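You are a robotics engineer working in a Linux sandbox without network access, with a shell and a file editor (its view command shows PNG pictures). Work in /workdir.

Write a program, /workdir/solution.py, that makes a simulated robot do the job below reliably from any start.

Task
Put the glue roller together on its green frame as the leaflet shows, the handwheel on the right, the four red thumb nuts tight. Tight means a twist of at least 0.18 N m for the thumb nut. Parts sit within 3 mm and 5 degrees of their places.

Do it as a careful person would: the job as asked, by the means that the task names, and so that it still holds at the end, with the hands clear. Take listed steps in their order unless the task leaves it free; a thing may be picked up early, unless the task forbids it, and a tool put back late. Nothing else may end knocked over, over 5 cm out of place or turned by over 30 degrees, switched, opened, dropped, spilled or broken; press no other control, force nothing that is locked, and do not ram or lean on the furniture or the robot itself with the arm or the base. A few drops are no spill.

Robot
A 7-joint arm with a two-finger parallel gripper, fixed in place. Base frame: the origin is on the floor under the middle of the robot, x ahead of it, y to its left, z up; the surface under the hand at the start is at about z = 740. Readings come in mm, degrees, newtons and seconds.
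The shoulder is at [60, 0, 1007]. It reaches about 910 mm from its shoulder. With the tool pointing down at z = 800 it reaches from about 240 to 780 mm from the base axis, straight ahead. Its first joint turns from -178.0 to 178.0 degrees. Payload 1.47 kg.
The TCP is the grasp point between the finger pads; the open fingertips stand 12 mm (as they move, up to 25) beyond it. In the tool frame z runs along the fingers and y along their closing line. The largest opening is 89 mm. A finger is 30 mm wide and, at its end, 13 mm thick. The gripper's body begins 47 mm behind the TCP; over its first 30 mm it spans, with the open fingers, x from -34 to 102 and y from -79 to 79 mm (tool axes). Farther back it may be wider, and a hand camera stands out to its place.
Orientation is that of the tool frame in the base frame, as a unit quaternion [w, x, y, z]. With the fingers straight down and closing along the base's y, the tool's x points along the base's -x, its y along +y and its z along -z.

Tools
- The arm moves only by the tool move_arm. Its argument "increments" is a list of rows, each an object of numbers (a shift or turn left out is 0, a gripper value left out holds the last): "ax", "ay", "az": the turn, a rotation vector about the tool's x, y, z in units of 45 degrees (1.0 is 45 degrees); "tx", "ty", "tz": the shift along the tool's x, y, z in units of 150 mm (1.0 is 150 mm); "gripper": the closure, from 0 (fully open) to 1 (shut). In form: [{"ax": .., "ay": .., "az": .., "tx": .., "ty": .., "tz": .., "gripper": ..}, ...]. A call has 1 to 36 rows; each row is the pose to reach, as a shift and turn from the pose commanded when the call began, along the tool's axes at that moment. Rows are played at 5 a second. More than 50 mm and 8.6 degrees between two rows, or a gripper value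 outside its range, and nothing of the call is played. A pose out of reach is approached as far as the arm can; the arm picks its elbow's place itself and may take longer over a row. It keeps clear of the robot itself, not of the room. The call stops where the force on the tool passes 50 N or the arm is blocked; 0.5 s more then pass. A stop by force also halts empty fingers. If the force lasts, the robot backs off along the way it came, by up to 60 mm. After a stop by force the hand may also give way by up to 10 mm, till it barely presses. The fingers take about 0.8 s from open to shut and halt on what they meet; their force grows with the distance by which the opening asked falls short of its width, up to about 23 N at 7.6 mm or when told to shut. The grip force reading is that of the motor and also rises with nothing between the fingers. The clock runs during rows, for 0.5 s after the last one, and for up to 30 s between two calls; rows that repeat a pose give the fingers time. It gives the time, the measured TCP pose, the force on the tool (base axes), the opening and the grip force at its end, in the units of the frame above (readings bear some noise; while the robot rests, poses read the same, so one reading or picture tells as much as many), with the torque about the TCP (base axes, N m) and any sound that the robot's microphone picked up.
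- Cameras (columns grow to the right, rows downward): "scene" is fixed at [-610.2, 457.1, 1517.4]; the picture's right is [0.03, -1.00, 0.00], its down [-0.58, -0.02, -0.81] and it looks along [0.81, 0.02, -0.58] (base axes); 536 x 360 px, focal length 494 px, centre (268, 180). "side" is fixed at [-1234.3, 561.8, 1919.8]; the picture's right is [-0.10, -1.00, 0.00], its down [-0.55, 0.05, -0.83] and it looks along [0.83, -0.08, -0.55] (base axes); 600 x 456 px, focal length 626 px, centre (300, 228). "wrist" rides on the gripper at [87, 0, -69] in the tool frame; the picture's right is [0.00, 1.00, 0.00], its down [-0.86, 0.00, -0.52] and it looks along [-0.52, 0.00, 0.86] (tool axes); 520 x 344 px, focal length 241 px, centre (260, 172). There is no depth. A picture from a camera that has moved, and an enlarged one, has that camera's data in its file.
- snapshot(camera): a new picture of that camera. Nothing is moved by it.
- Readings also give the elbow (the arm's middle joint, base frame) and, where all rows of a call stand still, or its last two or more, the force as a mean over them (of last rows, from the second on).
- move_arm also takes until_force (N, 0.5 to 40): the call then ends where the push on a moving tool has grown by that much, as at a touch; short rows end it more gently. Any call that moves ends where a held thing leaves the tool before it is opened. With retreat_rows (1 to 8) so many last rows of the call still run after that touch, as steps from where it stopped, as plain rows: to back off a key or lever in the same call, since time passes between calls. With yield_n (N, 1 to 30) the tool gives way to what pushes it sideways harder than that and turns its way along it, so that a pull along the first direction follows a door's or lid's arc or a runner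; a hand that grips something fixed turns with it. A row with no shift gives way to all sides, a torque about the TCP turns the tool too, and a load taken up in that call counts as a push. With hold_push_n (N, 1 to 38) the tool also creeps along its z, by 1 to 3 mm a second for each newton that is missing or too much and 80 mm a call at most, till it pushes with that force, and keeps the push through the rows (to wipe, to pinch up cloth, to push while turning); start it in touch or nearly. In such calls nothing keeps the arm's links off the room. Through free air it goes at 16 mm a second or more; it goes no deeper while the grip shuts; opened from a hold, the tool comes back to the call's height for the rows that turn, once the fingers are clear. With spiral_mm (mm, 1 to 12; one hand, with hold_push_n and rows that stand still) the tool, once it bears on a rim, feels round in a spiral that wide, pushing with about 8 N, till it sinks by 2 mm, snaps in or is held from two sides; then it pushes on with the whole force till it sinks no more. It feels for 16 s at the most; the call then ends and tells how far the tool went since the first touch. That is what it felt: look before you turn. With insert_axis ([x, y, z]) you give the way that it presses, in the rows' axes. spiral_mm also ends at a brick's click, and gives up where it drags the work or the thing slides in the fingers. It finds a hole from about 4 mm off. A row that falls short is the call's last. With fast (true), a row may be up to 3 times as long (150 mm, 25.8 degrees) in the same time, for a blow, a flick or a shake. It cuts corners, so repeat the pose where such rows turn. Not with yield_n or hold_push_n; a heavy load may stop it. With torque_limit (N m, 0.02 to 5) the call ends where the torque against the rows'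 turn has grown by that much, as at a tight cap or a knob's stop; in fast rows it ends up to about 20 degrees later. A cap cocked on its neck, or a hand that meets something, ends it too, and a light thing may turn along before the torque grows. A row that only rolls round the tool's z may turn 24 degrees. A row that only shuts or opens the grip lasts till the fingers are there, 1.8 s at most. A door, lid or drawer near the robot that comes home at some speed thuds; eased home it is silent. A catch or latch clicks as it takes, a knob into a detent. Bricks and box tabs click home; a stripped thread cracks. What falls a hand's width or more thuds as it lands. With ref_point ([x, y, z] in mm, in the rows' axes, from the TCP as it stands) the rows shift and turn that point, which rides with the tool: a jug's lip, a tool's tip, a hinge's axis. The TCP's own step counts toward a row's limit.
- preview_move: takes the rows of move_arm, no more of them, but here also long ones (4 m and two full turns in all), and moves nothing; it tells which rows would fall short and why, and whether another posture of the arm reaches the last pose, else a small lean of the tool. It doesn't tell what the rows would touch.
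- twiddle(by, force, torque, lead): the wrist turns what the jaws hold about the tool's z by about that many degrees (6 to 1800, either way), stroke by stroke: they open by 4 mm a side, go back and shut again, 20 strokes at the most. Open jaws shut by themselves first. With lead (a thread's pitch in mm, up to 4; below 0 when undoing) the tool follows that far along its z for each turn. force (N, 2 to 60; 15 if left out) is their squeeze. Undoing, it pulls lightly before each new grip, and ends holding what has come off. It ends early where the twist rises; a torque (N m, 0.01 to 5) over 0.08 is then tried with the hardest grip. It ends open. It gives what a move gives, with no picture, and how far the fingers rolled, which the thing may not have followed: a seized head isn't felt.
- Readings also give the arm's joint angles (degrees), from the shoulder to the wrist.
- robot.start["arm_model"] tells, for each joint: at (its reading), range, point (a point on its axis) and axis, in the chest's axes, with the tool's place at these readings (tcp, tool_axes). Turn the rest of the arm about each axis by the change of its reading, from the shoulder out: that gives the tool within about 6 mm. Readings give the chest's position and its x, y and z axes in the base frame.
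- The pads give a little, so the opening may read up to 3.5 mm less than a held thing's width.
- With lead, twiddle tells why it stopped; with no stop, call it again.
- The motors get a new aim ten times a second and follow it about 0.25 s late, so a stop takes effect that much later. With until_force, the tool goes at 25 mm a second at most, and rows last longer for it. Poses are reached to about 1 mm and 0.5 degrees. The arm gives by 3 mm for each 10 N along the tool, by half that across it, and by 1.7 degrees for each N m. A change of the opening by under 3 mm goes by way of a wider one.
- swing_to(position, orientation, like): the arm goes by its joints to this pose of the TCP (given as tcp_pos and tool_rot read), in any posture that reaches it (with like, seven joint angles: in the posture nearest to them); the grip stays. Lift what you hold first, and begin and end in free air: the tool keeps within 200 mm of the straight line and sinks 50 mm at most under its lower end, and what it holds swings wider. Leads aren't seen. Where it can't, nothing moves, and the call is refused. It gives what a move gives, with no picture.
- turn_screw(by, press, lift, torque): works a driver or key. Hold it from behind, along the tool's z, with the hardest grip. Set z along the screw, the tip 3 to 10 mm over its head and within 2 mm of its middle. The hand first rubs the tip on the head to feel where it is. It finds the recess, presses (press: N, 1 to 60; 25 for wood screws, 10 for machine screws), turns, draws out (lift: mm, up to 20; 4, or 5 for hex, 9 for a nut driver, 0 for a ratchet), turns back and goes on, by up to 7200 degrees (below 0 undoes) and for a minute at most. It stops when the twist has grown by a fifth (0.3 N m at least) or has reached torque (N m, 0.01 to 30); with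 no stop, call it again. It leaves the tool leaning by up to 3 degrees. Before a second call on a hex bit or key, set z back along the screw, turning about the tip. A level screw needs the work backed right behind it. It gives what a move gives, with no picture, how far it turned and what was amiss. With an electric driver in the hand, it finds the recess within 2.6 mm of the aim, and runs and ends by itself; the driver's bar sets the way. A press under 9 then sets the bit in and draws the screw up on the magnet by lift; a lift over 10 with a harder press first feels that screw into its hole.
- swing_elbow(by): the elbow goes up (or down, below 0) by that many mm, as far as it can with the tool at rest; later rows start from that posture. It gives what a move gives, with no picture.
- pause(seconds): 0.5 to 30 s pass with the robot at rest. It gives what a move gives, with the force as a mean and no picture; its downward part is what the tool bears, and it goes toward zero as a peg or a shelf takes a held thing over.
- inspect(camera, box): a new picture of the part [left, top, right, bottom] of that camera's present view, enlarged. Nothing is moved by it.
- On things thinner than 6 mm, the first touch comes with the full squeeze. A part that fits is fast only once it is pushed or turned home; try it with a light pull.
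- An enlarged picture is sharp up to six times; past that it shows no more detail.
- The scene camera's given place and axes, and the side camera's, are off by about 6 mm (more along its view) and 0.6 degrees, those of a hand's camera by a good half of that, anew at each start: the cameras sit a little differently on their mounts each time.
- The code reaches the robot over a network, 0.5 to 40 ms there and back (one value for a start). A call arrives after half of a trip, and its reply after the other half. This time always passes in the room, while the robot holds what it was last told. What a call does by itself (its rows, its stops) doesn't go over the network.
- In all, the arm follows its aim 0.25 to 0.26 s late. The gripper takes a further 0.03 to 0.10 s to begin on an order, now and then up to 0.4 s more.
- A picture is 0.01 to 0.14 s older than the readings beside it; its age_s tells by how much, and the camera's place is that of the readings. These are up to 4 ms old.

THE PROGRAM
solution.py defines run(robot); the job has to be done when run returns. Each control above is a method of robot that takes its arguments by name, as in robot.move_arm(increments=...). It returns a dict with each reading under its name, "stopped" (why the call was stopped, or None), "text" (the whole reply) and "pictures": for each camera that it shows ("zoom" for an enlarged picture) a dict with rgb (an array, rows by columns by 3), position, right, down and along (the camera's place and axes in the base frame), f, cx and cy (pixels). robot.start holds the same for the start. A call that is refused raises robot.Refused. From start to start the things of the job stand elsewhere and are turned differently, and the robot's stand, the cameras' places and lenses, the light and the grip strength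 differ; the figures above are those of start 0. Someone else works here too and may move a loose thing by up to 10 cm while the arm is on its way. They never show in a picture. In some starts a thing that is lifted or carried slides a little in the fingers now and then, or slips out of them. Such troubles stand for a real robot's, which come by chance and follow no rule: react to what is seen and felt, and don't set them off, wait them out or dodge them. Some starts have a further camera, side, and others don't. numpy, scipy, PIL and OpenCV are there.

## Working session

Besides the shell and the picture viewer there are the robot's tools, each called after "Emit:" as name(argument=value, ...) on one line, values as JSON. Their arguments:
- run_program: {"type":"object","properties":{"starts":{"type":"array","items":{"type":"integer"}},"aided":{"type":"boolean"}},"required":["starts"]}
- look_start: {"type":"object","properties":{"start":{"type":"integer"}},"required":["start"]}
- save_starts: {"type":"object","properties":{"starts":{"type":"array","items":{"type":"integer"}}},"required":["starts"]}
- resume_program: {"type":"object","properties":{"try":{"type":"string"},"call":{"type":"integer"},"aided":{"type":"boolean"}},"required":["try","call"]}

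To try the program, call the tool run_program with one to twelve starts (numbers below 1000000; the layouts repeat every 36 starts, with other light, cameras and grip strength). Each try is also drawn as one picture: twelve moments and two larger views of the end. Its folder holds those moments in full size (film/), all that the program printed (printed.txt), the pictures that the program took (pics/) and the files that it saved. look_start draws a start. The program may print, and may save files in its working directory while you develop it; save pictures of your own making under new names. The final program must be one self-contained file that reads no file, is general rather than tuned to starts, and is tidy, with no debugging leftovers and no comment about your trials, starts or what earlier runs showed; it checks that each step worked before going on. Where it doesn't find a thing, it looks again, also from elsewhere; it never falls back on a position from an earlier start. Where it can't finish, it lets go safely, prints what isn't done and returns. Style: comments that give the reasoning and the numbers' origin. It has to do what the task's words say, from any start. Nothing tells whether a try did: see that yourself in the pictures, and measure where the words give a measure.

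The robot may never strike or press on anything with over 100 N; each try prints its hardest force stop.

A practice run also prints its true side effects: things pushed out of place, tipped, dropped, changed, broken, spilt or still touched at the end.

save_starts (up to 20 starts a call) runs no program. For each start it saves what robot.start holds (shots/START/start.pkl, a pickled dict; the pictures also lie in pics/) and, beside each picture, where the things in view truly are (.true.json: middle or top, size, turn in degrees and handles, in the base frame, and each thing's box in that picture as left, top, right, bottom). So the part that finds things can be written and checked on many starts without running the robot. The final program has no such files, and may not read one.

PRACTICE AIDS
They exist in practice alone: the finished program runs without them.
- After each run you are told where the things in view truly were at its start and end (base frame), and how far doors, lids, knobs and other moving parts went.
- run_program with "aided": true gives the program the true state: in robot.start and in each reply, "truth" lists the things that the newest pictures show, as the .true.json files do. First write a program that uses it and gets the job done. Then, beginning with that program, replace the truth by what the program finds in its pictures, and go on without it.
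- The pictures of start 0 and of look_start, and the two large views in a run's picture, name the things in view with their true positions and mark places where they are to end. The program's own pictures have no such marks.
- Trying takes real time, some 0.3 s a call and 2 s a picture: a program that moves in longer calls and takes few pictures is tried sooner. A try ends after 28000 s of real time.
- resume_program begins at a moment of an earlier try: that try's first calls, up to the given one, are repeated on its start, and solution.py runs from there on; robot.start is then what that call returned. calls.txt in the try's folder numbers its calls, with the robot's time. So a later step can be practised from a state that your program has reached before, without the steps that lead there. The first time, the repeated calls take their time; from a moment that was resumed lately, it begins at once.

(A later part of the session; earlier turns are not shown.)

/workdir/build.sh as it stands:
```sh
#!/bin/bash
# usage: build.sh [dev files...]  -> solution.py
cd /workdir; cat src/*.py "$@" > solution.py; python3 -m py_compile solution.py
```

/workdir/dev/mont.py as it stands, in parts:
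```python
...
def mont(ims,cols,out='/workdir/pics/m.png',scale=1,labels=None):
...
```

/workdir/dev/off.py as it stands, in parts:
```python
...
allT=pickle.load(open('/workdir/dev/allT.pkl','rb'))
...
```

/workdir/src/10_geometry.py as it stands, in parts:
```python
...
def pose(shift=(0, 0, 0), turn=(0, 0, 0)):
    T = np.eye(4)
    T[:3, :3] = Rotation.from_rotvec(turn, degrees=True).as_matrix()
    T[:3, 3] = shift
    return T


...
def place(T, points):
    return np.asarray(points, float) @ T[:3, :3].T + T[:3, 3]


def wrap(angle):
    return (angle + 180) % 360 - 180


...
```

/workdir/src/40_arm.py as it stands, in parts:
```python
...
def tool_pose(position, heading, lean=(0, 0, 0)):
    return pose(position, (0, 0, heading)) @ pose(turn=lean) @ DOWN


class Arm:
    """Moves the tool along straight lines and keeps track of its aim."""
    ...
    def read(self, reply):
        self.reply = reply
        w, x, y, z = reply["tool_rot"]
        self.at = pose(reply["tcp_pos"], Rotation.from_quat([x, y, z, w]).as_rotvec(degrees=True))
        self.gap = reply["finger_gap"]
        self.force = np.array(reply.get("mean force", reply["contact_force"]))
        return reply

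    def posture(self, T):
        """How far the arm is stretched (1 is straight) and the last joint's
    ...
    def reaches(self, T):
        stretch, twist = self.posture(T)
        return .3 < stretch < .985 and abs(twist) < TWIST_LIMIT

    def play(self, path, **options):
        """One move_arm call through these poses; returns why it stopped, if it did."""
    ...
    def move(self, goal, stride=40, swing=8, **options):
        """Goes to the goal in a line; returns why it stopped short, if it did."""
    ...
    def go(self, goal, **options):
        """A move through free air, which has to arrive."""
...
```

```bash
cd /workdir; cat src/10_geometry.py src/20_models.py
```

```text
import itertools
from functools import lru_cache

import cv2
import numpy as np
from numpy.linalg import inv, norm
from scipy.ndimage import gaussian_filter1d
from scipy.spatial.transform import Rotation


class Trouble(Exception):
    """A step did not work out; the text says what was seen or felt."""


# ---------------------------------------------------------------- geometry
# Poses are 4 x 4 matrices; lengths are in mm and angles in degrees.

def pose(shift=(0, 0, 0), turn=(0, 0, 0)):
    T = np.eye(4)
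    T[:3, :3] = Rotation.from_rotvec(turn, degrees=True).as_matrix()
    T[:3, 3] = shift
    return T


def spin(axis, angle):
    return pose(turn=np.eye(3)[axis] * angle)


def raised(T, dz):
    return pose((0, 0, dz)) @ T


def turn_of(T):
    return Rotation.from_matrix(T[:3, :3]).as_rotvec(degrees=True)


def place(T, points):
    return np.asarray(points, float) @ T[:3, :3].T + T[:3, 3]


def wrap(angle):
    return (angle + 180) % 360 - 180


def bearing(v):
    return np.degrees(np.arctan2(v[1], v[0]))


def ring(centre, radius, n):
    a = np.arange(n) * 2 * np.pi / n
    return np.c_[np.cos(a), np.sin(a)] * radius + centre


class Prism:
    """A convex outline drawn out along one axis. The lengthwise edges of a
    round one show only where they form its silhouette."""

    def __init__(self, outline, span, axis=2, round_=False):
        outline, n = np.array(outline, float), len(outline)
        order = np.roll([0, 1, 2], axis + 1)
        self.corners = np.vstack([np.c_[outline, np.full(n, z)] for z in sorted(span)])[:, order]
        e = np.roll(outline, -1, 0) - outline
        sides = np.c_[e[:, 1], -e[:, 0], np.zeros(n)] / norm(e, axis=1)[:, None]
        self.normals = np.vstack([sides, [[0, 0, -1], [0, 0, 1]]])[:, order]
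        self.offsets = (self.corners @ self.normals.T).max(0)
        self.edges = []  # two corners, two faces, silhouette only
        for i in range(n):
            j = (i + 1) % n
            self.edges += [(i, j, i, n, False), (i + n, j + n, i, n + 1, False),
                           (j, j + n, i, j, round_)]


def spans(*sizes):
    """Each size is a (from, to) pair, or a half width about zero."""
    return np.array([sorted(s) if np.ndim(s) else (-s, s) for s in sizes], float)


def box(x, y, z):
    (x0, x1), (y0, y1), span = spans(x, y, z)
    return Prism([(x0, y0), (x1, y0), (x1, y1), (x0, y1)], span)


def rod(centre, radius, span, axis=2, sides=None):
    return Prism(ring(centre, radius, sides or (32 if radius > 10 else 16)), span, axis, True)


class Shape:
    """Convex solids joined into one body, with points along its edges to
    match pictures and points all over it to keep clear of."""

    def __init__(self, solids, holes=(), step=2.0):
        self.solids = solids
        self.normals = np.vstack([s.normals for s in solids])
        self.offsets = np.concatenate([s.offsets for s in solids])
        self.first = np.cumsum([0] + [len(s.offsets) for s in solids[:-1]])
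        corners = np.vstack([s.corners for s in solids])
        self.low, self.high = corners.min(0), corners.max(0)
        self.middle = (self.low + self.high) / 2
        self.corners = np.array(list(itertools.product(*zip(self.low, self.high))))
        rows = []
        for s in solids:
            for i, j, f, g, round_ in s.edges:
                a, e = s.corners[i], s.corners[j] - s.corners[i]
                n = max(1, int(norm(e) / step))
                rows += [[*(a + e * (k + .5) / n), *(e / norm(e)), *s.normals[f], *s.normals[g], round_]
                         for k in range(n)]
        rows = np.array(rows)
        P, n1, n2 = rows[:, :3], rows[:, 6:9], rows[:, 9:12]
        # Where solids meet flush, their edges are none of the body's. Of the
        # three quadrants round an edge, none (ridge) or two (groove) are filled.
        filled = sum(self.contains(P + .05 * d).astype(int) for d in (n1 - 1.5 * n2, n2 - 1.5 * n1, n1 + n2))
        square = np.abs((n1 * n2).sum(1)) < .2
        groove = square & (filled == 2)
        keep = groove | np.where(square, filled == 0, ~self.contains(P + .05 * (n1 + n2)))
        rims = [[x + r * c, y + r * s, z, -s, c, 0, 0, 0, up, 0, 0, up, False]
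                for x, y, z, r, up in holes for c, s in ring((0, 0), 1, 20)]
        rows = np.vstack([rows[keep], np.reshape(rims, (-1, 13))])
        self.points, self.tangents = rows[:, :3], rows[:, 3:6]
        self.n1, self.n2, self.round = rows[:, 6:9], rows[:, 9:12], rows[:, 12] > 0
        self.groove = np.r_[groove[keep], np.zeros(len(rims), bool)]
        self.skin = self._skin(max(3.0, step))

    def _skin(self, step):
        """Points on the faces, one to a cell of the given size."""
        found = [self.points]
        for s in self.solids:
            low, high = s.corners.min(0), s.corners.max(0)
            axes = [np.linspace(a, b, int((b - a) / step) + 2) for a, b in zip(low, high)]
            grid = np.stack(np.meshgrid(*axes), -1).reshape(-1, 3)
            depth = (grid @ s.normals.T - s.offsets).max(1)
            found.append(grid[(depth < .01) & (depth > -step / 2)])
        found = np.vstack(found)
        return found[np.unique(np.round(found / step), axis=0, return_index=True)[1]]

    def distance(self, points):
        """About how far each point is outside the body; below 0 inside."""
        return np.maximum.reduceat(points @ self.normals.T - self.offsets, self.first, axis=1).min(1)

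    def contains(self, points):
        return self.distance(points) < 0

    def hides(self, eye, points):
        """Which points lie behind the body, seen from eye."""
        length = norm(points - eye, axis=1)[:, None]
        slope = ((points - eye) / length) @ self.normals.T
        slope[np.abs(slope) < 1e-9] = 1e-9
        t = (self.offsets - .02 - self.normals @ eye) / slope
        enter = np.maximum.reduceat(np.where(slope < 0, t, 0), self.first, axis=1)
        leave = np.minimum.reduceat(np.where(slope > 0, t, 1e9), self.first, axis=1)
        return ((enter < leave) & (enter < length - .4)).any(1)

    def edges_seen(self, eye, most):
        """Up to `most` of the edge points that show from eye."""
        f1, f2 = [(n * (eye - self.points)).sum(1) > 0 for n in (self.n1, self.n2)]
        i = np.flatnonzero(np.where(self.round, f1 != f2, f1 | f2 | self.groove))
        i = i[::len(i) // most + 1]
        return i[~self.hides(eye, self.points[i])]


# ---------------------------------------------------------------- the things
# Sizes were measured in close-up pictures. A standing thing's origin is the
# middle of its underside; a roller's is the middle of its barrel. The frame's
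# x runs to the right as seen from its label, its y to the back.

SIDES = (-1, 1)


def frame_shape():
    solids = [box(108, (-112, 56), (0, 12))]
    for a in SIDES:
        solids += [box((79 * a, 91 * a), 47, (12, 29)),                          # sill
                   rod((42 * a, -80), 8, (12, 60)), rod((42 * a, -80), 3.8, (60, 66)),
                   box((69 * a, 74 * a), 12, (12, 17)),                          # trough's end stop
                   box((72 * a, 79 * a), (21, 25.2), (41, 67)),                  # wiper's slot
                   box((72 * a, 79 * a), (31.8, 36), (41, 67))]
        for b in SIDES:
            solids += [box((79.1 * a, 90.9 * a), (12.5 * b, 47 * b), (29, 144)),  # post
                       rod((85 * a, 33 * b), 3, (144, 169)),                     # stud
                       box((37 * a, 53 * a), (30 * b, 34.6 * b), (12, 17))]      # trough's side stop
    return Shape(solids, step=3)


def block_shape(height, notch_below, notch_above):
    """H in plan, to slide between two posts; a notch takes a roller's shaft."""
    low, high = 5.5 * notch_below, height - 5.5 * notch_above
    solids = [box(6.5, 11.9, (low, high))]
    for a in SIDES:
        solids.append(box((6.5 * a, 9.8 * a), 16.9, (low, high)))
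        for span in [(0, low)] * notch_below + [(high, height)] * notch_above:
            solids.append(box(6.5, (6.5 * a, 11.9 * a), span))
            solids += [box((6.5 * b, 9.8 * b), (6.5 * a, 16.9 * a), span) for b in SIDES]
    return Shape(solids, step=1.5)


def roller_shape(wheel):
    solids = [rod((0, 0), 22, (-55.5, 55.5), 0), rod((0, 0), 5, (-101, 112 if wheel else 101), 0)]
    solids += [rod((0, 0), 8, (63.2 * a, 73.1 * a), 0) for a in SIDES]
    return Shape(solids + [rod((0, 0), 25, (111.7, 125), 0)] * wheel, step=2.5)


def trough_shape():
    walls = [s for a in SIDES for s in (box(67.4, (26.6 * a, 28.4 * a), (2, 28)),
                                        box((65.6 * a, 67.4 * a), 26.6, (2, 28)))]
    return Shape([box(67.4, 28.4, (0, 2))] + walls, step=2.5)


def drilled(solids, spots, radius, thickness):
    holes = [(x, y, z, radius, up) for x, y in spots for z, up in ((0, -1), (thickness, 1))]
    return Shape(solids, holes)


def rest_shape(x, y, rail_x, rail_y, rail_top):
    rails = [box(rail_x, (rail_y[0] * a, rail_y[1] * a), (7.7, rail_top)) for a in SIDES]
    return Shape([box(x, y, (0, 7.7))] + rails, step=3)


def cradle_shape():
    forks = [box((80 * a, 90 * a), 14, (7.7, 33)) for a in SIDES]
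    forks += [box((80 * a, 90 * a), (6 * b, 14 * b), (33, 41)) for a in SIDES for b in SIDES]
    return Shape([box(100, 26, (0, 7.7))] + forks, step=3)


class Kind:
    """What is known of one sort of thing.
    period: the turn about its z after which it looks the same
    two_way: it is the same upside down
    rests: heights above the bench at which its origin is to be expected"""

    def __init__(self, name, count, colour, shape, period=180, two_way=False, rests=(0,), loose=True):
        self.name, self.count, self.colour, self.shape = name, count, colour, shape
        self.period, self.rests, self.loose = period, rests, loose
        self.radius = norm((shape.high - shape.low)[:2]) / 2
        self.symmetries = [spin(2, a) for a in range(0, 360, period)]
        if two_way:
            over = pose(shape.middle) @ spin(0, 180) @ pose(-shape.middle)
            self.symmetries += [S @ over for S in self.symmetries]


FRAME = Kind("frame", 1, "green", frame_shape(), period=360, loose=False)
BRASS = Kind("brass bearing block", 2, "brass", block_shape(20, False, True))
TROUGH = Kind("glue trough", 1, "metal", trough_shape())
STEEL = Kind("steel glue roller", 1, "metal", roller_shape(True), period=360, rests=(38,))
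FEED = Kind("feed table", 1, "metal", drilled(
    [box(65.6, 26.9, (0, 6))] + [box((54.5 * a, 65.6 * a), 26.9, (6, 20)) for a in SIDES],
    [(-42, 0), (42, 0)], 4.7, 6), rests=(12,))
WIPER = Kind("orange wiper bar", 1, "orange", Shape([box(78, 2.8, (0, 34))]), two_way=True, rests=(8,))
SPACER = Kind("white spacer block", 2, "metal", block_shape(74, True, True), two_way=True)
RUBBER = Kind("rubber roller", 1, "black", roller_shape(False), rests=(38,))
BLACK = Kind("black bearing block", 2, "black", block_shape(22, True, False))
BRIDGE = Kind("bridge bar", 2, "metal", drilled([box(9.9, 46.9, (0, 9))], [(0, -33), (0, 33)], 4.05, 9),
              two_way=True, rests=(16.7,))
NUT = Kind("thumb nut", 4, "red", Shape([rod((0, 0), 13.55, (5, 17), sides=12), rod((0, 0), 6, (0, 5))],
                                        [(0, 0, 17, 3.35, 1), (0, 0, 0, 3.35, -1)], step=1.5), period=30)
WOODEN_RESTS = [Kind("roller cradle", 2, "wood", cradle_shape(), loose=False),
                Kind("wiper stand", 1, "wood", rest_shape(70, 18, 50, (3, 10), 15), loose=False),
                Kind("bridge rest", 1, "wood", rest_shape(50, 52, 42, (16, 24), 16.7), loose=False),
                Kind("feed table rest", 1, "wood", rest_shape(40, 70, 30, (21, 29), 16.5), loose=False)]

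# ---------------------------------------------------------------- the hand

OPENING = 88.8
CAMERA = pose((87, 0, -69)) @ spin(1, -31.2) @ spin(2, 90)  # in the tool frame


def tip_depth(gap):
    """How far the fingertips stand beyond the TCP: they swing on 51 mm links."""
    return np.sqrt(51 ** 2 - (gap / 2 - 9) ** 2) - 25.7


def finger_boxes(gap):
    tip, g = tip_depth(gap), gap / 2
    return [b for a in SIDES for b in (
        spans(15.5, (g * a, (g + 8.5) * a), (tip - 41, tip)),                    # pad and its plate
        spans(7.5, (g * a, (g + 15) * a), (tip - 45, tip - 8)),                  # backing
        spans(14, (min(g + 5, 22) * a, (g + 20) * a), (-50, tip - 41)),          # link
        spans(10, (g * a, (g + 36) * a), (-60, tip - 46)))]                      # heel


BODY_BOXES = [spans(25.5, 51, (-75, -48)), spans(29, 53, (-100, -72)), spans(40, 55, (-260, -100)),
              spans(7, 87, (-92, -43)),                                          # outer knuckles
              spans((72, 111), 19, (-102, -62)), spans((25, 85), 8, (-135, -92)),  # camera, its arm
              spans((-56, -28), 22, (-130, -80))]                                # cable box


@lru_cache(16)
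def fingers_shape(gap):
    """The fingers as the wrist camera sees them, with a millimetre to spare."""
    return Shape([box(*(b + [-1, 1])) for b in finger_boxes(gap)], step=20)
```

```bash
cd /workdir; cat src/30_vision.py src/40_arm.py
```

```text
# ---------------------------------------------------------------- pictures

BENCH_RGB = np.array([100., 124., 157.])  # the bench's blue when grey things look grey
DIRECTIONS = 8                            # of edges, over half a turn


def ramp(x, zero, one):
    return np.clip((x - zero) / (one - zero), 0, 1)


def colour_share(rgb, colour):
    """0 to 1: how well balanced colours fit a paint. Ratios of the channels
    hold in shade and glare; brightness only parts black from metal."""
    r, g, b = np.moveaxis(np.log(rgb + 6), -1, 0)
    warm, yellow, light = r - g, g - b, rgb.mean(-1)
    grey = ramp(warm + yellow, -.3, -.2) * ramp(warm + yellow, .42, .3) * ramp(warm - yellow, -.2, -.12)
    return {
        "bench": lambda: ramp(warm + yellow, -.2, -.3) * ramp(yellow, -.08, -.14) * ramp(light, 25, 40),
        "green": lambda: ramp(warm, -.06, -.12) * ramp(yellow, -.14, -.07),
        "red": lambda: ramp(warm - yellow, .3, .5),
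        "orange": lambda: ramp(warm, .25, .4) * ramp(yellow, .2, .35),
        "brass": lambda: ramp(yellow, .25, .45) * ramp(yellow - 1.6 * warm, 0, .15),
        "wood": lambda: ramp(yellow, .15, .25) * ramp(warm, .08, .15) * ramp(warm, .6, .5),
        "metal": lambda: grey * ramp(light, 45, 70),
        "black": lambda: grey * ramp(light, 125, 95),
    }[colour]()


class View:
    """One picture, with the camera's pose and colours balanced on the bench."""

    def __init__(self, picture, mount=np.eye(4), fingers=None, balance=None):
        u, _, vt = np.linalg.svd(np.c_[picture["right"], picture["down"], picture["along"]])
        self.given = pose(picture["position"])
        self.given[:3, :3] = u @ vt
        self.T = self.given @ mount
        self.f = picture["f"]
        self.centre = np.array([picture["cx"], picture["cy"]]) - .5
        self.fingers = [fingers] if fingers else []
        rgb = picture["rgb"].astype(np.float32)
        self.size = np.array(rgb.shape[1::-1])
        self.balance = self._balance(rgb, balance)
        self.rgb = (rgb * self.balance).astype(np.float32)
        self.maps = {}

    @staticmethod
    def _balance(rgb, known):
        pixels = rgb[::3, ::3].reshape(-1, 3)
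        r, g, b = pixels.T
        blue = pixels[(b > 1.15 * r) & (b > 1.06 * g) & (b < 1.9 * r) & (g > 1.03 * r) & (b > 50)]
        if len(blue) < .04 * len(pixels):
            return np.ones(3) if known is None else known
        return BENCH_RGB / np.median(blue, axis=0)

    @property
    def eye(self):
        return self.T[:3, 3]

    def project(self, points):
        q = (points - self.eye) @ self.T[:3, :3]
        return q[..., :2] / np.maximum(q[..., 2:], 1) * self.f + self.centre

    def on_level(self, uv, z):
        """Where the rays through these pixels meet the height z."""
        uv = (np.asarray(uv, float) - self.centre) / self.f
        rays = np.concatenate([uv, np.ones_like(uv[..., :1])], -1) @ self.T[:3, :3].T
        return self.eye + rays * (z - self.eye[2]) / np.minimum(rays[..., 2:], -.2)

    def pixel(self, point):
        """The size of a pixel at that point, in mm."""
        return (point - self.eye) @ self.T[:3, 2] / self.f

    def shows(self, points, others=()):
        uv = self.project(points)
        clear = ((uv > 3) & (uv < self.size - 4)).all(1)
        for shape, T in self.fingers + list(others):
            if clear.any() and self._may_hide(shape, T, points[clear]):
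                back = inv(T)
                clear[clear] = ~shape.hides(place(back, self.eye), place(back, points[clear]))
        return clear

    def _may_hide(self, shape, T, points):
        a, b = self.project(place(T, shape.corners)), self.project(points)
        return (a.min(0) < b.max(0)).all() and (b.min(0) < a.max(0)).all()

    def sample(self, uv):
        uv = np.asarray(uv, np.float32)
        return cv2.remap(self.rgb, uv[..., 0], uv[..., 1], cv2.INTER_LINEAR, borderMode=cv2.BORDER_REPLICATE)

    def match_edges(self, shape, T, reach, others, most=450):
        """For the shape's visible edge points: the point, the edge's normal in
        the picture, the offset along it to the likeliest edge, its contrast,
        and whether the point lies on the shape's outline."""
        eye = place(inv(T), self.eye)
        i = shape.edges_seen(eye, most)
        points = place(T, shape.points[i])
        uv = self.project(points)
        tangent = self.project(points + shape.tangents[i] @ T[:3, :3].T) - uv
        length = norm(tangent, axis=1)
        keep = self.shows(points, others) & (length * self.pixel(T[:3, 3]) > .25)  # not seen end on
        if keep.sum() < 8:
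            return None
        i, points, uv, tangent = i[keep], points[keep], uv[keep], tangent[keep] / length[keep, None]
        normal = tangent[:, ::-1] * [1, -1]
        steps = np.arange(-int(2 * reach) - 5, int(2 * reach) + 6) / 2
        line = uv[:, None] + steps[:, None] * normal[:, None]
        profile = sum(self.sample(line + k * tangent[:, None]) for k in (-1.5, 0, 1.5)) / 3
        slope = 2 * norm(gaussian_filter1d(profile, 1.4, axis=1, order=1, mode="nearest"), axis=2)
        left, mid, right, steps = slope[:, :-2], slope[:, 1:-1], slope[:, 2:], steps[1:-1]
        peak = (mid >= left) & (mid > right) & (np.abs(steps) <= reach)
        best = np.arange(len(uv)), np.argmax(peak * mid / (mid + 8) * np.exp(-(steps / reach) ** 2), axis=1)
        a, b, c = left[best], mid[best], right[best]
        offset = steps[best[1]] + np.clip((a - c) / np.minimum(a - 2 * b + c, -1e-6), -1, 1) / 4
        f1, f2 = [(n[i] * (eye - shape.points[i])).sum(1) > 0 for n in (shape.n1, shape.n2)]
        return points, normal, offset, b * peak[best], f1 != f2

    def level_map(self, z, cell):
        """The picture laid flat on the height z: the first cell's place, the
        colours, where they are valid, and edge strength by direction."""
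        if cell not in self.maps:
            corners = self.on_level(np.array([[0, 0], [0, 1], [1, 0], [1, 1]]) * self.size, z)[:, :2]
            low = np.maximum(corners.min(0), self.eye[:2] - 600)
            high = np.minimum(corners.max(0), self.eye[:2] + 600)
            x, y = np.meshgrid(*[np.arange(a, b, cell) for a, b in zip(low, high)])
            uv = self.project(np.dstack([x, y, np.full_like(x, z)]))
            free = np.zeros(self.size[::-1], np.uint8)
            free[2:-2, 2:-2] = 1
            for shape, T in self.fingers:
                for solid in shape.solids:
                    hull = cv2.convexHull(self.project(place(T, solid.corners)).astype(np.int32))
                    cv2.fillConvexPoly(free, hull, 0)
            valid = cv2.remap(free, uv.astype(np.float32), None, cv2.INTER_NEAREST) > 0
            rgb = cv2.GaussianBlur(self.sample(uv), (0, 0), .7)
            gx, gy = [cv2.Sobel(rgb, -1, *d, scale=1 / 8) for d in ((1, 0), (0, 1))]
            across = [norm(gx * np.float32(c) + gy * np.float32(s), axis=2)
                      for c, s in ring((0, 0), 1, 2 * DIRECTIONS)[:DIRECTIONS]]
            edges = []
            for k in range(DIRECTIONS):  # an edge changes across its direction, not along it
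                e = np.maximum(across[k - DIRECTIONS // 2] - 1.5 * across[k], 0) * valid
                edges.append(cv2.GaussianBlur(e / (e + 5), (0, 0), .8).astype(np.float16))
            self.maps[cell] = low, rgb, valid, np.array(edges)
        return self.maps[cell]


# ---------------------------------------------------------------- fitting models

# How far a pose may be from its first guess: mm along and degrees about x, y, z.
STANDING = (20, 20, .7, .2, .2, 20)
TUMBLED = (20, 20, 15, 12, 12, 20)


def fit(shape, T, views, reaches, spread=STANDING, others=(), axes=np.eye(3), mount=None):
    """Moves a shape until its edges lie on those in the pictures, searching
    less far (mm) each round. With a mount, the camera's seat on the hand is
    fitted too and returned as well."""
    spread = np.r_[spread, [] if mount is None else [3, 3, 3, .4, .4, .4]]
    scale = np.resize([1, 1, 1, *[np.pi / 180] * 3], len(spread))
    total = np.zeros(len(spread))
    for reach in reaches:
        middle = place(T, shape.middle)
        slopes, misses, weights, widths = [], [], [], []
        for view in views:
            pixels = np.clip(reach / max(view.pixel(middle), .01), 2, 30)
            found = view.match_edges(shape, T, pixels, others)
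            if found is None:
                continue
            points, normal, offset, contrast, _ = found
            q = (points - view.eye) @ view.T[:3, :3]
            g = np.c_[normal, -(normal * q[:, :2]).sum(1) / q[:, 2]] * view.f / q[:, 2:]
            h = g @ view.T[:3, :3].T
            slope = np.c_[h @ axes, np.cross(points - middle, h) @ axes, -g, -np.cross(q, g)]
            slopes.append(slope[:, :len(spread)] * scale)
            misses.append(offset)
            # Neighbouring points err alike: a picture counts as about 100 good ones.
            weights.append(contrast / (contrast + 6) * (contrast > 1) * min(1, 100 / len(q)))
            widths.append(np.full(len(q), pixels / 3))
        if not slopes:
            break
        J, miss, weight, width = map(np.concatenate, (slopes, misses, weights, widths))
        step = np.zeros(len(spread))
        for _ in range(6):
            w = weight / (1 + ((miss - J @ step) / width) ** 2) ** 2 / np.maximum(width, 1)
            step = np.linalg.solve(J.T @ (J * w[:, None]) + np.diag(spread ** -2.),
                                   J.T @ (w * miss) - total / spread ** 2)
        total += step
        T = pose(middle + axes @ step[:3], axes @ step[3:6]) @ pose(-middle) @ T
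        if mount is not None:
            mount = mount @ pose(step[6:9], step[9:])
            for view in views:
                view.T = view.given @ mount
    return T if mount is None else (T, mount)


def agreement(kind, T, views, others=()):
    """0 to 1: the share of a thing's outline found in the pictures, times the
    share of its surface that has its colour. None if too little of it shows."""
    shape, edges, paint, shown = kind.shape, [], [], 0
    skin = shape.skin[::len(shape.skin) // 400 + 1]
    for view in views:
        facing = place(T, skin[~shape.hides(place(inv(T), view.eye), skin)])
        clear = view.shows(facing, others)
        slack = max(1., .4 / max(view.pixel(T[:3, 3]), .01))
        found = view.match_edges(shape, T, 2.5 * slack, others) if clear.sum() > 8 else None
        if found is None:
            continue
        _, _, offset, contrast, outline = found
        edges += list((ramp(np.abs(offset), 1.5 * slack, .6 * slack) * ramp(contrast, 1, 3))[outline])
        rgb = view.sample(view.project(facing[clear])[None])[0]
        paint += list(colour_share(rgb, kind.colour))
        shown = max(shown, clear.mean())
    if shown < .3 or not edges:
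        return None
    return np.mean(edges) * ramp(np.mean(paint), .1, .55)


def guesses(kind, rest, view, level, allowed, most=3):
    """Likely poses of a thing that lies as `rest` does (its turn and height
    above the bench), at any place and heading in one picture from above."""
    shape = kind.shape
    above = place(inv(rest), (0, 1, 5000))
    points = place(rest, shape.points)
    radius = norm(points[:, :2], axis=1).max()
    cell = 1. if radius < 55 else 2.
    low, rgb, valid, edges = view.level_map(level, cell)
    paint = colour_share(rgb, kind.colour) * valid

    i = shape.edges_seen(above, 10000)
    upward = np.maximum(shape.n1[i] @ rest[2, :3], shape.n2[i] @ rest[2, :3]) > .3
    tangent = shape.tangents[i] @ rest[:3, :3].T
    keep = np.flatnonzero((upward | shape.round[i]) & (np.abs(tangent[:, 2]) < .7))
    keep = keep[np.linspace(0, len(keep) - 1, 70).astype(int)]
    rim, rim_angle = points[i][keep], np.degrees(np.arctan2(tangent[keep, 1], tangent[keep, 0]))
    top = shape.skin[~shape.hides(above, shape.skin)]
    top = place(rest, top[np.linspace(0, len(top) - 1, 24).astype(int)]) * [.85, .85, 1]

    # Only places that have the thing's colour about them are tried.
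    height = np.median(top[:, 2])
    eye_height = view.eye[2] - level
    row, col = 2 * np.argwhere(cv2.blur(paint, (11, 11))[::2, ::2] > .4).T
    spots = (low + np.c_[col, row] * cell - view.eye[:2]) * (1 - height / eye_height)
    spots = spots[allowed(spots + view.eye[:2])].astype(np.float32)

    def cells(spots, model):
        flat = (spots[:, None] + model[:, :2]) * (eye_height / (eye_height - model[:, 2:])) + view.eye[:2]
        col, row = np.moveaxis(np.round((flat - low) / cell).astype(int), -1, 0)
        return np.clip(row, 0, len(paint) - 1), np.clip(col, 0, paint.shape[1] - 1)

    found = []
    period = kind.period if abs(rest[2, 2]) > .9 else 360
    for heading in np.linspace(0, period, int(np.radians(period) * radius / (2.5 * cell)) + 1, endpoint=False):
        turn = spin(2, heading)
        share = paint[cells(spots, place(turn, top))].mean(1)
        near = np.flatnonzero(share > .4)
        direction = np.round((rim_angle + heading) * DIRECTIONS / 180).astype(int) % DIRECTIONS
        score = edges[(direction, *cells(spots[near], place(turn, rim)))].mean(1, dtype=np.float32)
        score *= ramp(share[near], 0, .7)
        found += [(score[k], heading, spots[near[k]] + view.eye[:2]) for k in np.argsort(-score)[:30]]
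    best = []
    for score, heading, spot in sorted(found, key=lambda f: -f[0]):
        if score < .12 or len(best) == most:
            break
        if all(norm(spot - T[:2, 3]) > 15 for _, T in best):
            best.append((score, pose((*spot, level), (0, 0, heading)) @ rest))
    return best


# ---------------------------------------------------------------- the arm

DOWN = pose(turn=(0, 180, 0))  # tool pointing down, its camera looking along +x
TWIST_LIMIT = 150              # of the last joint's 175; the rest is for the elbow's own choice


def heading_and_lean(T):
    """Splits a tool pose into a turn about the vertical and a lean after it."""
    q = Rotation.from_matrix((T @ DOWN)[:3, :3]).as_quat()
    heading = np.degrees(2 * np.arctan2(q[2], q[3]))
    return heading, turn_of(spin(2, -heading) @ T @ DOWN)


def tool_pose(position, heading, lean=(0, 0, 0)):
    return pose(position, (0, 0, heading)) @ pose(turn=lean) @ DOWN


class Arm:
    """Moves the tool along straight lines and keeps track of its aim."""

    def __init__(self, robot):
        self.robot = robot
        self.closure = 0.0
        self.read(robot.start)
        self.aim, self.moves = self.at.copy(), 1
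        model = robot.start["arm_model"]
        joints, tcp = np.array(model["point"]), np.array(model["tcp"])
        along = np.array(model["tool_axes"])[2]
        self.shoulder = joints[1] + robot.start["chest position"]
        self.span = norm(joints[3] - joints[1]) + norm(joints[5] - joints[3])
        self.hand_length = (tcp - joints[5]) @ along
        self.wrist_offset = norm(np.cross(tcp - joints[5], along))

    def read(self, reply):
        self.reply = reply
        w, x, y, z = reply["tool_rot"]
        self.at = pose(reply["tcp_pos"], Rotation.from_quat([x, y, z, w]).as_rotvec(degrees=True))
        self.gap = reply["finger_gap"]
        self.force = np.array(reply.get("mean force", reply["contact_force"]))
        return reply

    def posture(self, T):
        """How far the arm is stretched (1 is straight) and the last joint's
        angle at a tool pose, with the elbow on top."""
        z = T[:3, 2]
        arm = T[:3, 3] - self.hand_length * z - self.shoulder
        out = arm - (arm @ z) * z
        out /= norm(out)
        # The wrist's offset lies in the plane of forearm and tool axis, and
        # the forearm depends on it in turn: a few rounds settle both.
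        for _ in range(4):
            wrist = arm - self.wrist_offset * out
            stretch = norm(wrist) / self.span
            up = np.array([0, 0, 1.]) - wrist * wrist[2] / (wrist @ wrist)
            forearm = .54 * wrist - up / norm(up) * self.span / 2 * np.sqrt(max(1 - stretch ** 2, 0))
            side = forearm - (forearm @ z) * z
            out = side / norm(side)
        return stretch, -np.degrees(np.arctan2(out @ T[:3, 1], out @ T[:3, 0]))

    def reaches(self, T):
        stretch, twist = self.posture(T)
        return .3 < stretch < .985 and abs(twist) < TWIST_LIMIT

    def play(self, path, **options):
        """One move_arm call through these poses; returns why it stopped, if it did."""
        rows = []
        for T in path:
            step = inv(self.aim) @ T
            values = [*step[:3, 3] / 150, *turn_of(step) / 45, self.closure]
            rows.append(dict(zip(("tx", "ty", "tz", "ax", "ay", "az", "gripper"), map(float, values))))
        moved = norm(path[-1][:3, 3] - self.aim[:3, 3]) > 1
        stopped = self.read(self.robot.move_arm(increments=rows, **options))["stopped"]
        miss = inv(path[-1]) @ self.at
        if stopped or norm(miss[:3, 3]) > 6 or norm(turn_of(miss)) > 2:
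            self.lose_aim()
        elif moved and norm(self.force) < 4:
            # Each move lands about half a millimetre from its aim, at random:
            # a running mean of the misses tells where the aim really is.
            self.moves += 1
            share = max(1 / self.moves, .15)
            self.aim = path[-1] @ pose(miss[:3, 3] * share, turn_of(miss) * share)
        else:
            self.aim = path[-1]
        return stopped

    def lose_aim(self):
        self.aim, self.moves = self.at.copy(), 1

    def line(self, goal, stride, swing):
        """Poses from the aim to the goal, turning the way the last joint allows."""
        start = self.aim
        (h0, lean0), (h1, lean1) = heading_and_lean(start), heading_and_lean(goal)
        twist = self.reply["joint angles"][6] + wrap(
            bearing(goal[:3, 3] - self.shoulder) - bearing(start[:3, 3] - self.shoulder))
        turn = wrap(h1 - h0)
        if abs(twist - turn) > 170:
            turn = min(turn - 360, turn, turn + 360, key=lambda t: abs(twist - t))
        shift = goal[:3, 3] - start[:3, 3]
        n = int(max(norm(shift) / stride, (abs(turn) + norm(lean1 - lean0)) / swing)) + 1
        return [tool_pose(start[:3, 3] + shift * s, h0 + turn * s, lean0 + (lean1 - lean0) * s)
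                for s in np.arange(1, n + 1) / n]

    def move(self, goal, stride=40, swing=8, **options):
        """Goes to the goal in a line; returns why it stopped short, if it did."""
        for _ in range(30):
            path = self.line(goal, stride, swing)
            # Under half a turn to a call keeps each row's rotation vector unambiguous.
            most = 20 if stride > 5 else 33
            stopped = self.play(path[:most] + [path[:most][-1]] * 3, **options)
            if stopped or len(path) <= most:
                return stopped
        return "no headway"

    def go(self, goal, **options):
        """A move through free air, which has to arrive."""
        for _ in range(2):
            stopped = self.move(goal, **options)
            if stopped:
                raise Trouble(f"the arm was stopped: {stopped}")
            if norm(self.at[:3, 3] - goal[:3, 3]) < 3 and norm(turn_of(inv(goal) @ self.at)) < 1.5:
                return
        raise Trouble("the arm fell short of a pose")

    def fingers(self, gap):
        self.closure = float(np.clip(1 - gap / OPENING, 0, 1))
        self.play([self.aim] * 5)
```

```bash
cd /workdir; cat dev/off.py dev/mont.py dev/e2.py; cat /tmp/t.py
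```

```text
import sys,glob,pickle,time; sys.path.insert(0,'/workdir/dev')
from mont import mont
for f in sorted(glob.glob('/workdir/src/*.py')): exec(compile(open(f).read(),f,'exec'))
np.set_printoptions(suppress=True,precision=2,linewidth=170)
KINDS={k.name:k for k in [BRASS,TROUGH,STEEL,FEED,WIPER,SPACER,RUBBER,BLACK,BRIDGE,NUT]}
allT=pickle.load(open('/workdir/dev/allT.pkl','rb'))
def true_pose(t):
    k=KINDS[t['name']]; return pose(t['centre'],(0,0,t['yaw']))@pose(-k.shape.middle)
def overlay(view,items,scale=1.5,others=(),raw=False):
    im=cv2.resize(np.clip(view.rgb/view.balance,0,255).astype('uint8'),None,fx=scale,fy=scale,interpolation=cv2.INTER_CUBIC)
    for sh,T in items:
        P=place(T,sh.points[sh.edges_seen(place(inv(T),view.eye),900)]); P=P[view.shows(P,others)]
        for q in (view.project(P)+.5)*scale-.5: cv2.circle(im,(int(round(q[0]*8)),int(round(q[1]*8))),5,(255,0,255),-1,cv2.LINE_AA,3)
    return im
def mkview(p,mount=np.eye(4)): return View(p,mount,(fingers_shape(round(p['gap'])),p['at']))
import sys,pickle,numpy as np
from PIL import Image, ImageDraw
def mont(ims,cols,out='/workdir/pics/m.png',scale=1,labels=None):
    ims=[Image.fromarray(np.asarray(i).astype('uint8')) if not isinstance(i,Image.Image) else i for i in ims]
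    ims=[i.resize((int(i.width*scale),int(i.height*scale)),Image.LANCZOS) if scale!=1 else i.copy() for i in ims]
    w=max(i.width for i in ims); h=max(i.height for i in ims)
    W=Image.new('RGB',(w*cols,h*((len(ims)+cols-1)//cols)))
    for k,i in enumerate(ims):
        if labels: ImageDraw.Draw(i).text((3,3),str(labels[k]),fill='yellow')
        W.paste(i,((k%cols)*w,(k//cols)*h))
    W.save(out)
if __name__=='__main__':
    S=pickle.load(open(sys.argv[1]+'/shots.pkl','rb'))
    idx=eval(sys.argv[2]); mont([S[i]['rgb'] for i in idx],int(sys.argv[3]),scale=float(sys.argv[4]) if len(sys.argv)>4 else 1,labels=list(idx))
import pickle, time
OPENING=88.8
CAMERA = pose((87, 0, -69)) @ spin(1, -31.2) @ spin(2, 90)
def run(robot):
    arm=Arm(robot); T=robot.start['truth']
    w=[t for t in T if t['name']=='orange wiper bar'][0]
    F=pose([*w['centre'][:2],740],(0,0,w['yaw']))@pose((0,-120,0)); Y=w['yaw']
    shots=[]; t0=time.time()
    def shot(name,zoom=1,at=(260,172),cam='wrist'):
        u,v=at
        r=robot.inspect(camera=cam,box=[u-260/zoom,v-172/zoom,u+260/zoom,v+172/zoom]); p=dict(r['pictures']['zoom'])
        p.update(name=name,at=arm.at,gap=arm.gap,truth=r.get('truth')); shots.append(p)
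    def station(target,heading,elev,dist):
        T=tool_pose((0,0,0),heading,(0,elev-58.8,0)); C=T@CAMERA
        T[:3,3]=target-C[:3,2]*dist-C[:3,3]; return T
    def look(target,heading,elev,dist):
        for k in range(12):
            T=station(target,heading,elev,dist)
            if arm.posture(T)[0]<.96: break
            target=target+40*np.r_[(arm.shoulder-target)[:2]/norm((arm.shoulder-target)[:2]),0]
        arm.go(T)
    look(place(F,(0,-20,0)),Y-90,90,450); shot('top')
    az=bearing(F[:3,3]-arm.shoulder)
    for h,e in [(-115,55),(115,55),(180,85)]:
        T=station(place(F,(0,-15,70)),az+180+(h if h!=180 else 0),e,330)
        if h==115: arm.go(station(place(F,(0,-15,70)),az+180,58,330)); shot('frame',1.5)
        arm.go(T); shot('frame',1.5)
    for x in range(-370,561,133):
        look(place(F,(x,50,0)),Y-90,90,400)
        z=2.3; shot('scan',z,(260,172-172/z)); shot('scan',z,(260,172+172/z)); shot('wide')
    pickle.dump((F,shots),open('shots.pkl','wb')); print(time.time()-t0)
exec(open('/workdir/dev/off.py').read())
for s in (0,6,8,16):
    F,S=pickle.load(open(f'runs/008_start{s}/shots.pkl','rb'))
    V=[mkview(p) for p in S]; t=time.time()
    g=guesses(FRAME,np.eye(4),V[0],740,lambda p:np.ones(len(p),bool)); print(s,[(round(float(a),2),(inv(F)@T)[:3,3],turn_of(inv(F)@T)[2].round(1)) for a,T in g],time.time()-t)
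    T,M=fit(FRAME.shape,g[0][1],V[:5],(8,6,5,4,3,2,2,1.5,1,1),(20,20,10,.05,.05,20),mount=np.eye(4))
    print('  F',(inv(F)@T)[:3,3],turn_of(inv(F)@T),'M',M[:3,3],turn_of(M),agreement(FRAME,T,V[:5]),time.time()-t)
    V=[mkview(p,M) for p in S if p['name']=='scan']; oth=[(FRAME.shape,T)]
    for k in list(KINDS.values())+WOODEN_RESTS:
        t=time.time(); rest=pose((0,0,k.rests[0]))
        G=sorted([x for v in V for x in guesses(k,rest,v,T[2,3],lambda p:np.abs(place(inv(T),np.c_[p,p[:,:1]])[:,1]-55)<215)],key=lambda x:-x[0]); t1=time.time()-t
        U=[]
        for a,P in G:
            if all(norm(P[:3,3]-Q[:3,3])>10 for _,Q in U): U.append((a,P))
        out=[]
        for a,P in U[:k.count+3]:
            P=fit(k.shape,P,V,(6,4,3,2,1.5),TUMBLED if k is FEED else STANDING,oth); ag=agreement(k,P,V,oth)
            d=min([norm(place(P,k.shape.middle)-x['centre']) for x in allT[s] if x['name']==k.name] or [-1])
            out.append(f'{a:.2f}/{ag or 0:.2f}/{d:.1f}' if d>=0 else f'{a:.2f}/{ag or 0:.2f}/{(inv(T)@P)[:2,3].round()}')
        print('  ',k.name[:8],*out,f't={t1:.1f},{time.time()-t:.1f}')
```

View /workdir/start0/pics/000_scene.png

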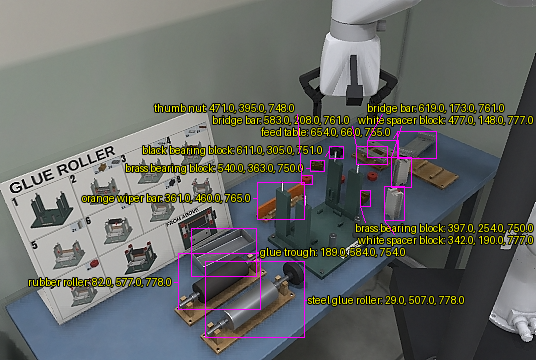

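```bash
cd /workdir; cat > /tmp/a.py <<'E'
exec(open('/workdir/dev/off.py').read())
F,S=pickle.load(open(f'runs/008_start6/shots.pkl','rb'))
mont([p['rgb'] for p in S if p['name'] in('wide','top')],3)
E
python /tmp/a.py; ls shots/0 shots/0/pics; python -c "
import pickle
s=pickle.load(open('/workdir/shots/3/start.pkl','rb'));print(s.keys()); print(s['pictures'].keys())"
```

```text
shots/0:
pics
start.pkl

shots/0/pics:
000_scene.json
000_scene.png
000_scene.true.json
000_side.json
000_side.png
000_side.true.json
000_wrist.json
000_wrist.png
000_wrist.true.json
dict_keys(['stopped', 'text', 'time', 'tcp_pos', 'tool_rot', 'contact_force', 'wrist_torque', 'finger_gap', 'gripper_force', 'joint angles', 'elbow', 'chest position', 'chest axes', 'pictures', 'arm_model'])
dict_keys(['scene', 'wrist', 'side'])
```

View /workdir/pics/m.png

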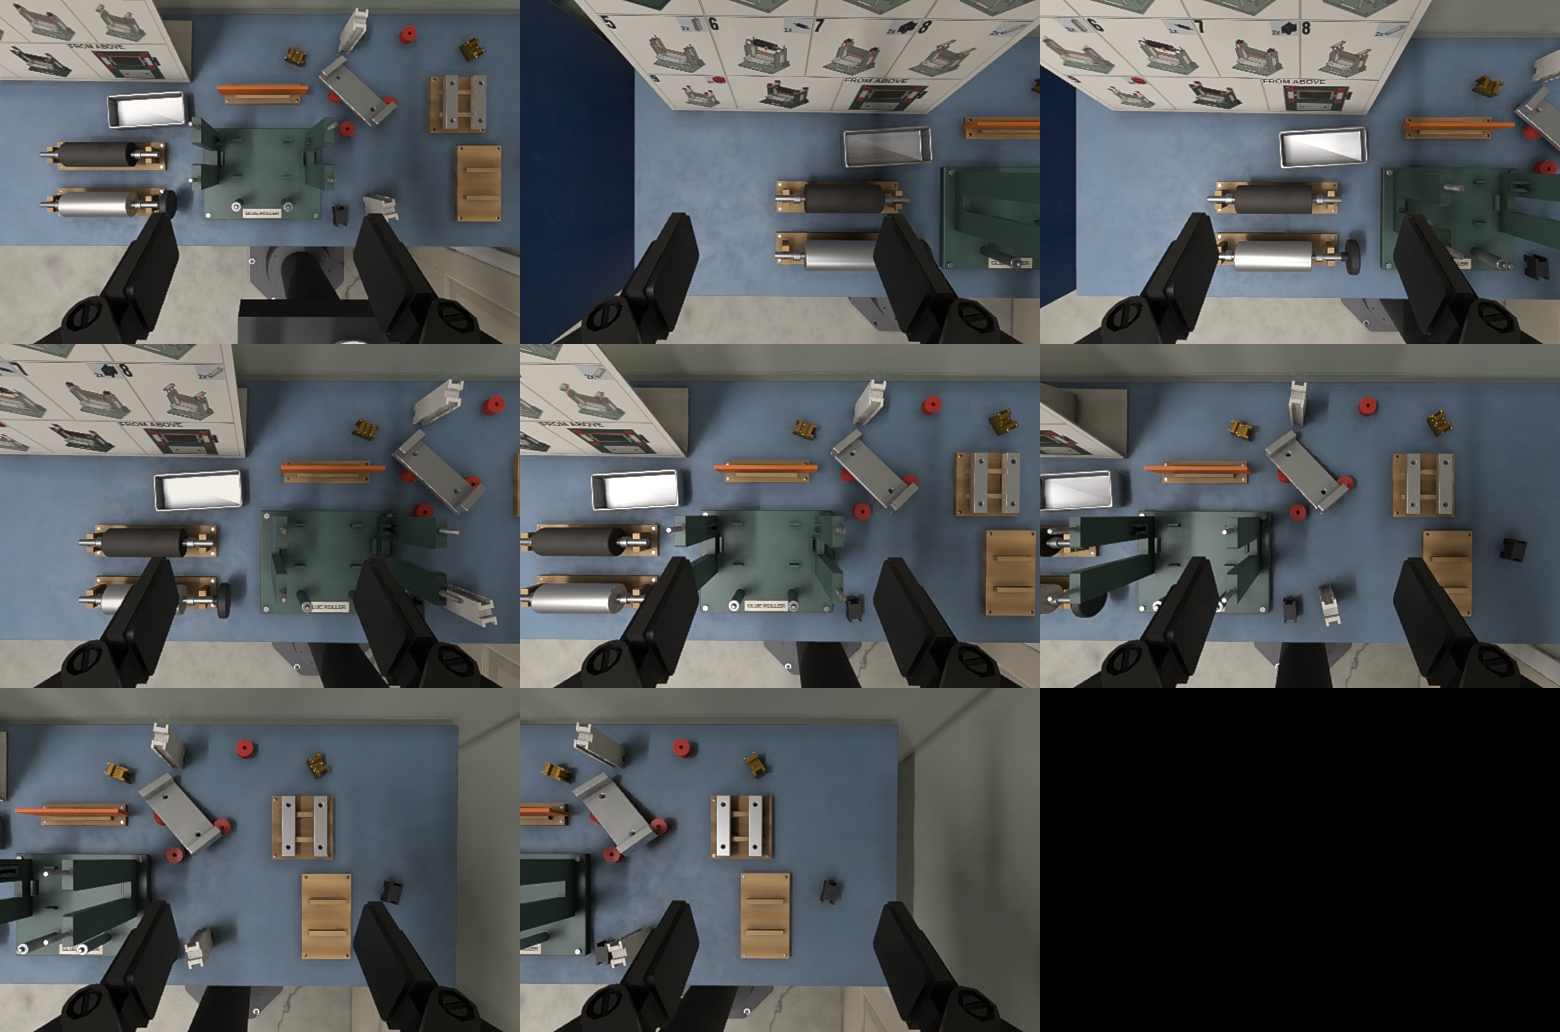

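```bash
cd /workdir; cat > /tmp/a.py <<'E'
exec(open('/workdir/dev/off.py').read())
ims=[]
for s in range(0,36,3):
    ims.append(pickle.load(open(f'shots/{s}/start.pkl','rb'))['pictures']['scene']['rgb'])
mont(ims,4,scale=.75,labels=list(range(0,36,3)))
rows=[]
for s in range(36):
    w=[t for t in allT[s] if t['name']=='orange wiper bar'][0]
    F=pose([*w['centre'][:2],740],(0,0,w['yaw']))@pose((0,-120,0))
    for t in allT[s]:
        p=place(inv(F),t['centre'])
        if p[1]>195: rows.append((round(p[1]),s,t['name'][:5],round(p[0]),round(wrap(t['yaw']-w['yaw']))))
print(sorted(rows)[::-1])
E
python /tmp/a.py
```

```text
[(237, 2, 'thumb', 19, -71), (235, 17, 'black', 220, -8), (230, 27, 'thumb', 22, 44), (228, 12, 'brass', 57, -82), (227, 13, 'white', 322, 118), (226, 30, 'brass', 342, -171), (225, 16, 'white', 225, -165), (225, 16, 'thumb', 121, 108), (225, 15, 'thumb', 104, 36), (224, 35, 'brass', 221, -46), (223, 23, 'black', 109, -17), (220, 26, 'brass', 199, -48), (220, 11, 'black', 313, -112), (218, 14, 'thumb', 47, -135), (218, 11, 'brass', 247, -47), (218, 9, 'thumb', 81, 144), (217, 15, 'feed ', 216, -174), (216, 1, 'white', 266, 173), (215, 6, 'white', 154, 172), (214, 10, 'brass', 439, 36), (213, 13, 'brass', 192, -40), (211, 34, 'black', 241, 124), (211, 27, 'feed ', 319, -156), (211, 8, 'white', 30, -64), (208, 12, 'black', 247, -74), (206, 16, 'brass', 1, 56), (205, 19, 'brass', 55, 116), (204, 30, 'white', 180, -178), (204, 22, 'brass', 323, 134), (204, 18, 'black', 111, 105), (203, 33, 'black', 189, -173), (203, 13, 'black', 381, -15), (203, 3, 'black', 70, 105), (201, 26, 'glue ', 11, -34), (200, 6, 'brass', 383, 31), (199, 14, 'black', -66, 118), (198, 21, 'black', 170, -131), (196, 25, 'thumb', 165, 68)]
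```

View /workdir/pics/m.png

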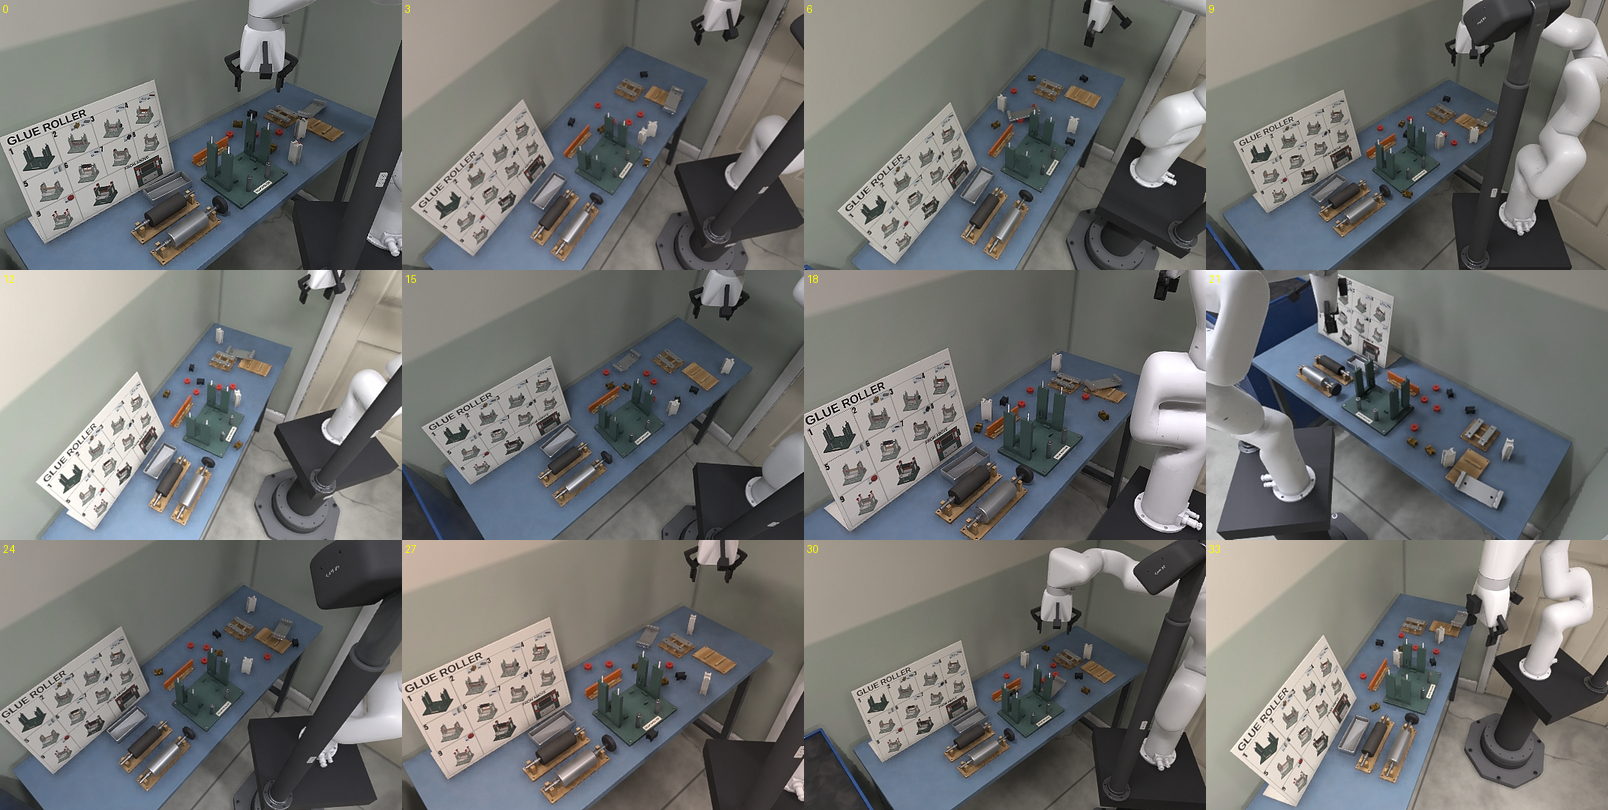

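```bash
cd /workdir; cat > dev/e3.py <<'E'
def run(robot):
    np.set_printoptions(suppress=True,precision=2)
    arm=Arm(robot); T=robot.start['truth']
    w=[t for t in T if t['name']=='orange wiper bar'][0]
    F=pose([*w['centre'][:2],740],(0,0,w['yaw']))@pose((0,-120,0)); Y=w['yaw']
    fr=lambda T: (inv(F)@T)[:3,3]
    for x,y,h,d in [(200,150,180,(0,130,0)),(520,-60,-90,(150,0,0))]:
        A=tool_pose(place(F,(x,y,260)),Y+h)
        if not arm.reaches(A): A=tool_pose(place(F,(x,y,260)),Y+h+180)
        print('reach',arm.posture(A))
        arm.go(A)
        B=pose(F[:3,:3]@np.array(d))@A
        s=arm.move(B,stride=2,until_force=3)
        print(s,fr(arm.at),arm.force); print(arm.reply['text'][:300])
        a=arm.at.copy(); arm.play([arm.aim]*3); print('still',fr(arm.at),arm.force)
        arm.play([pose(-F[:3,:3]@np.array(d)/norm(d)*10)@arm.aim]*4); print('back10',fr(arm.at),arm.force)
        arm.go(A)
E
./build.sh dev/e3.py
```

```text
(no output)
```

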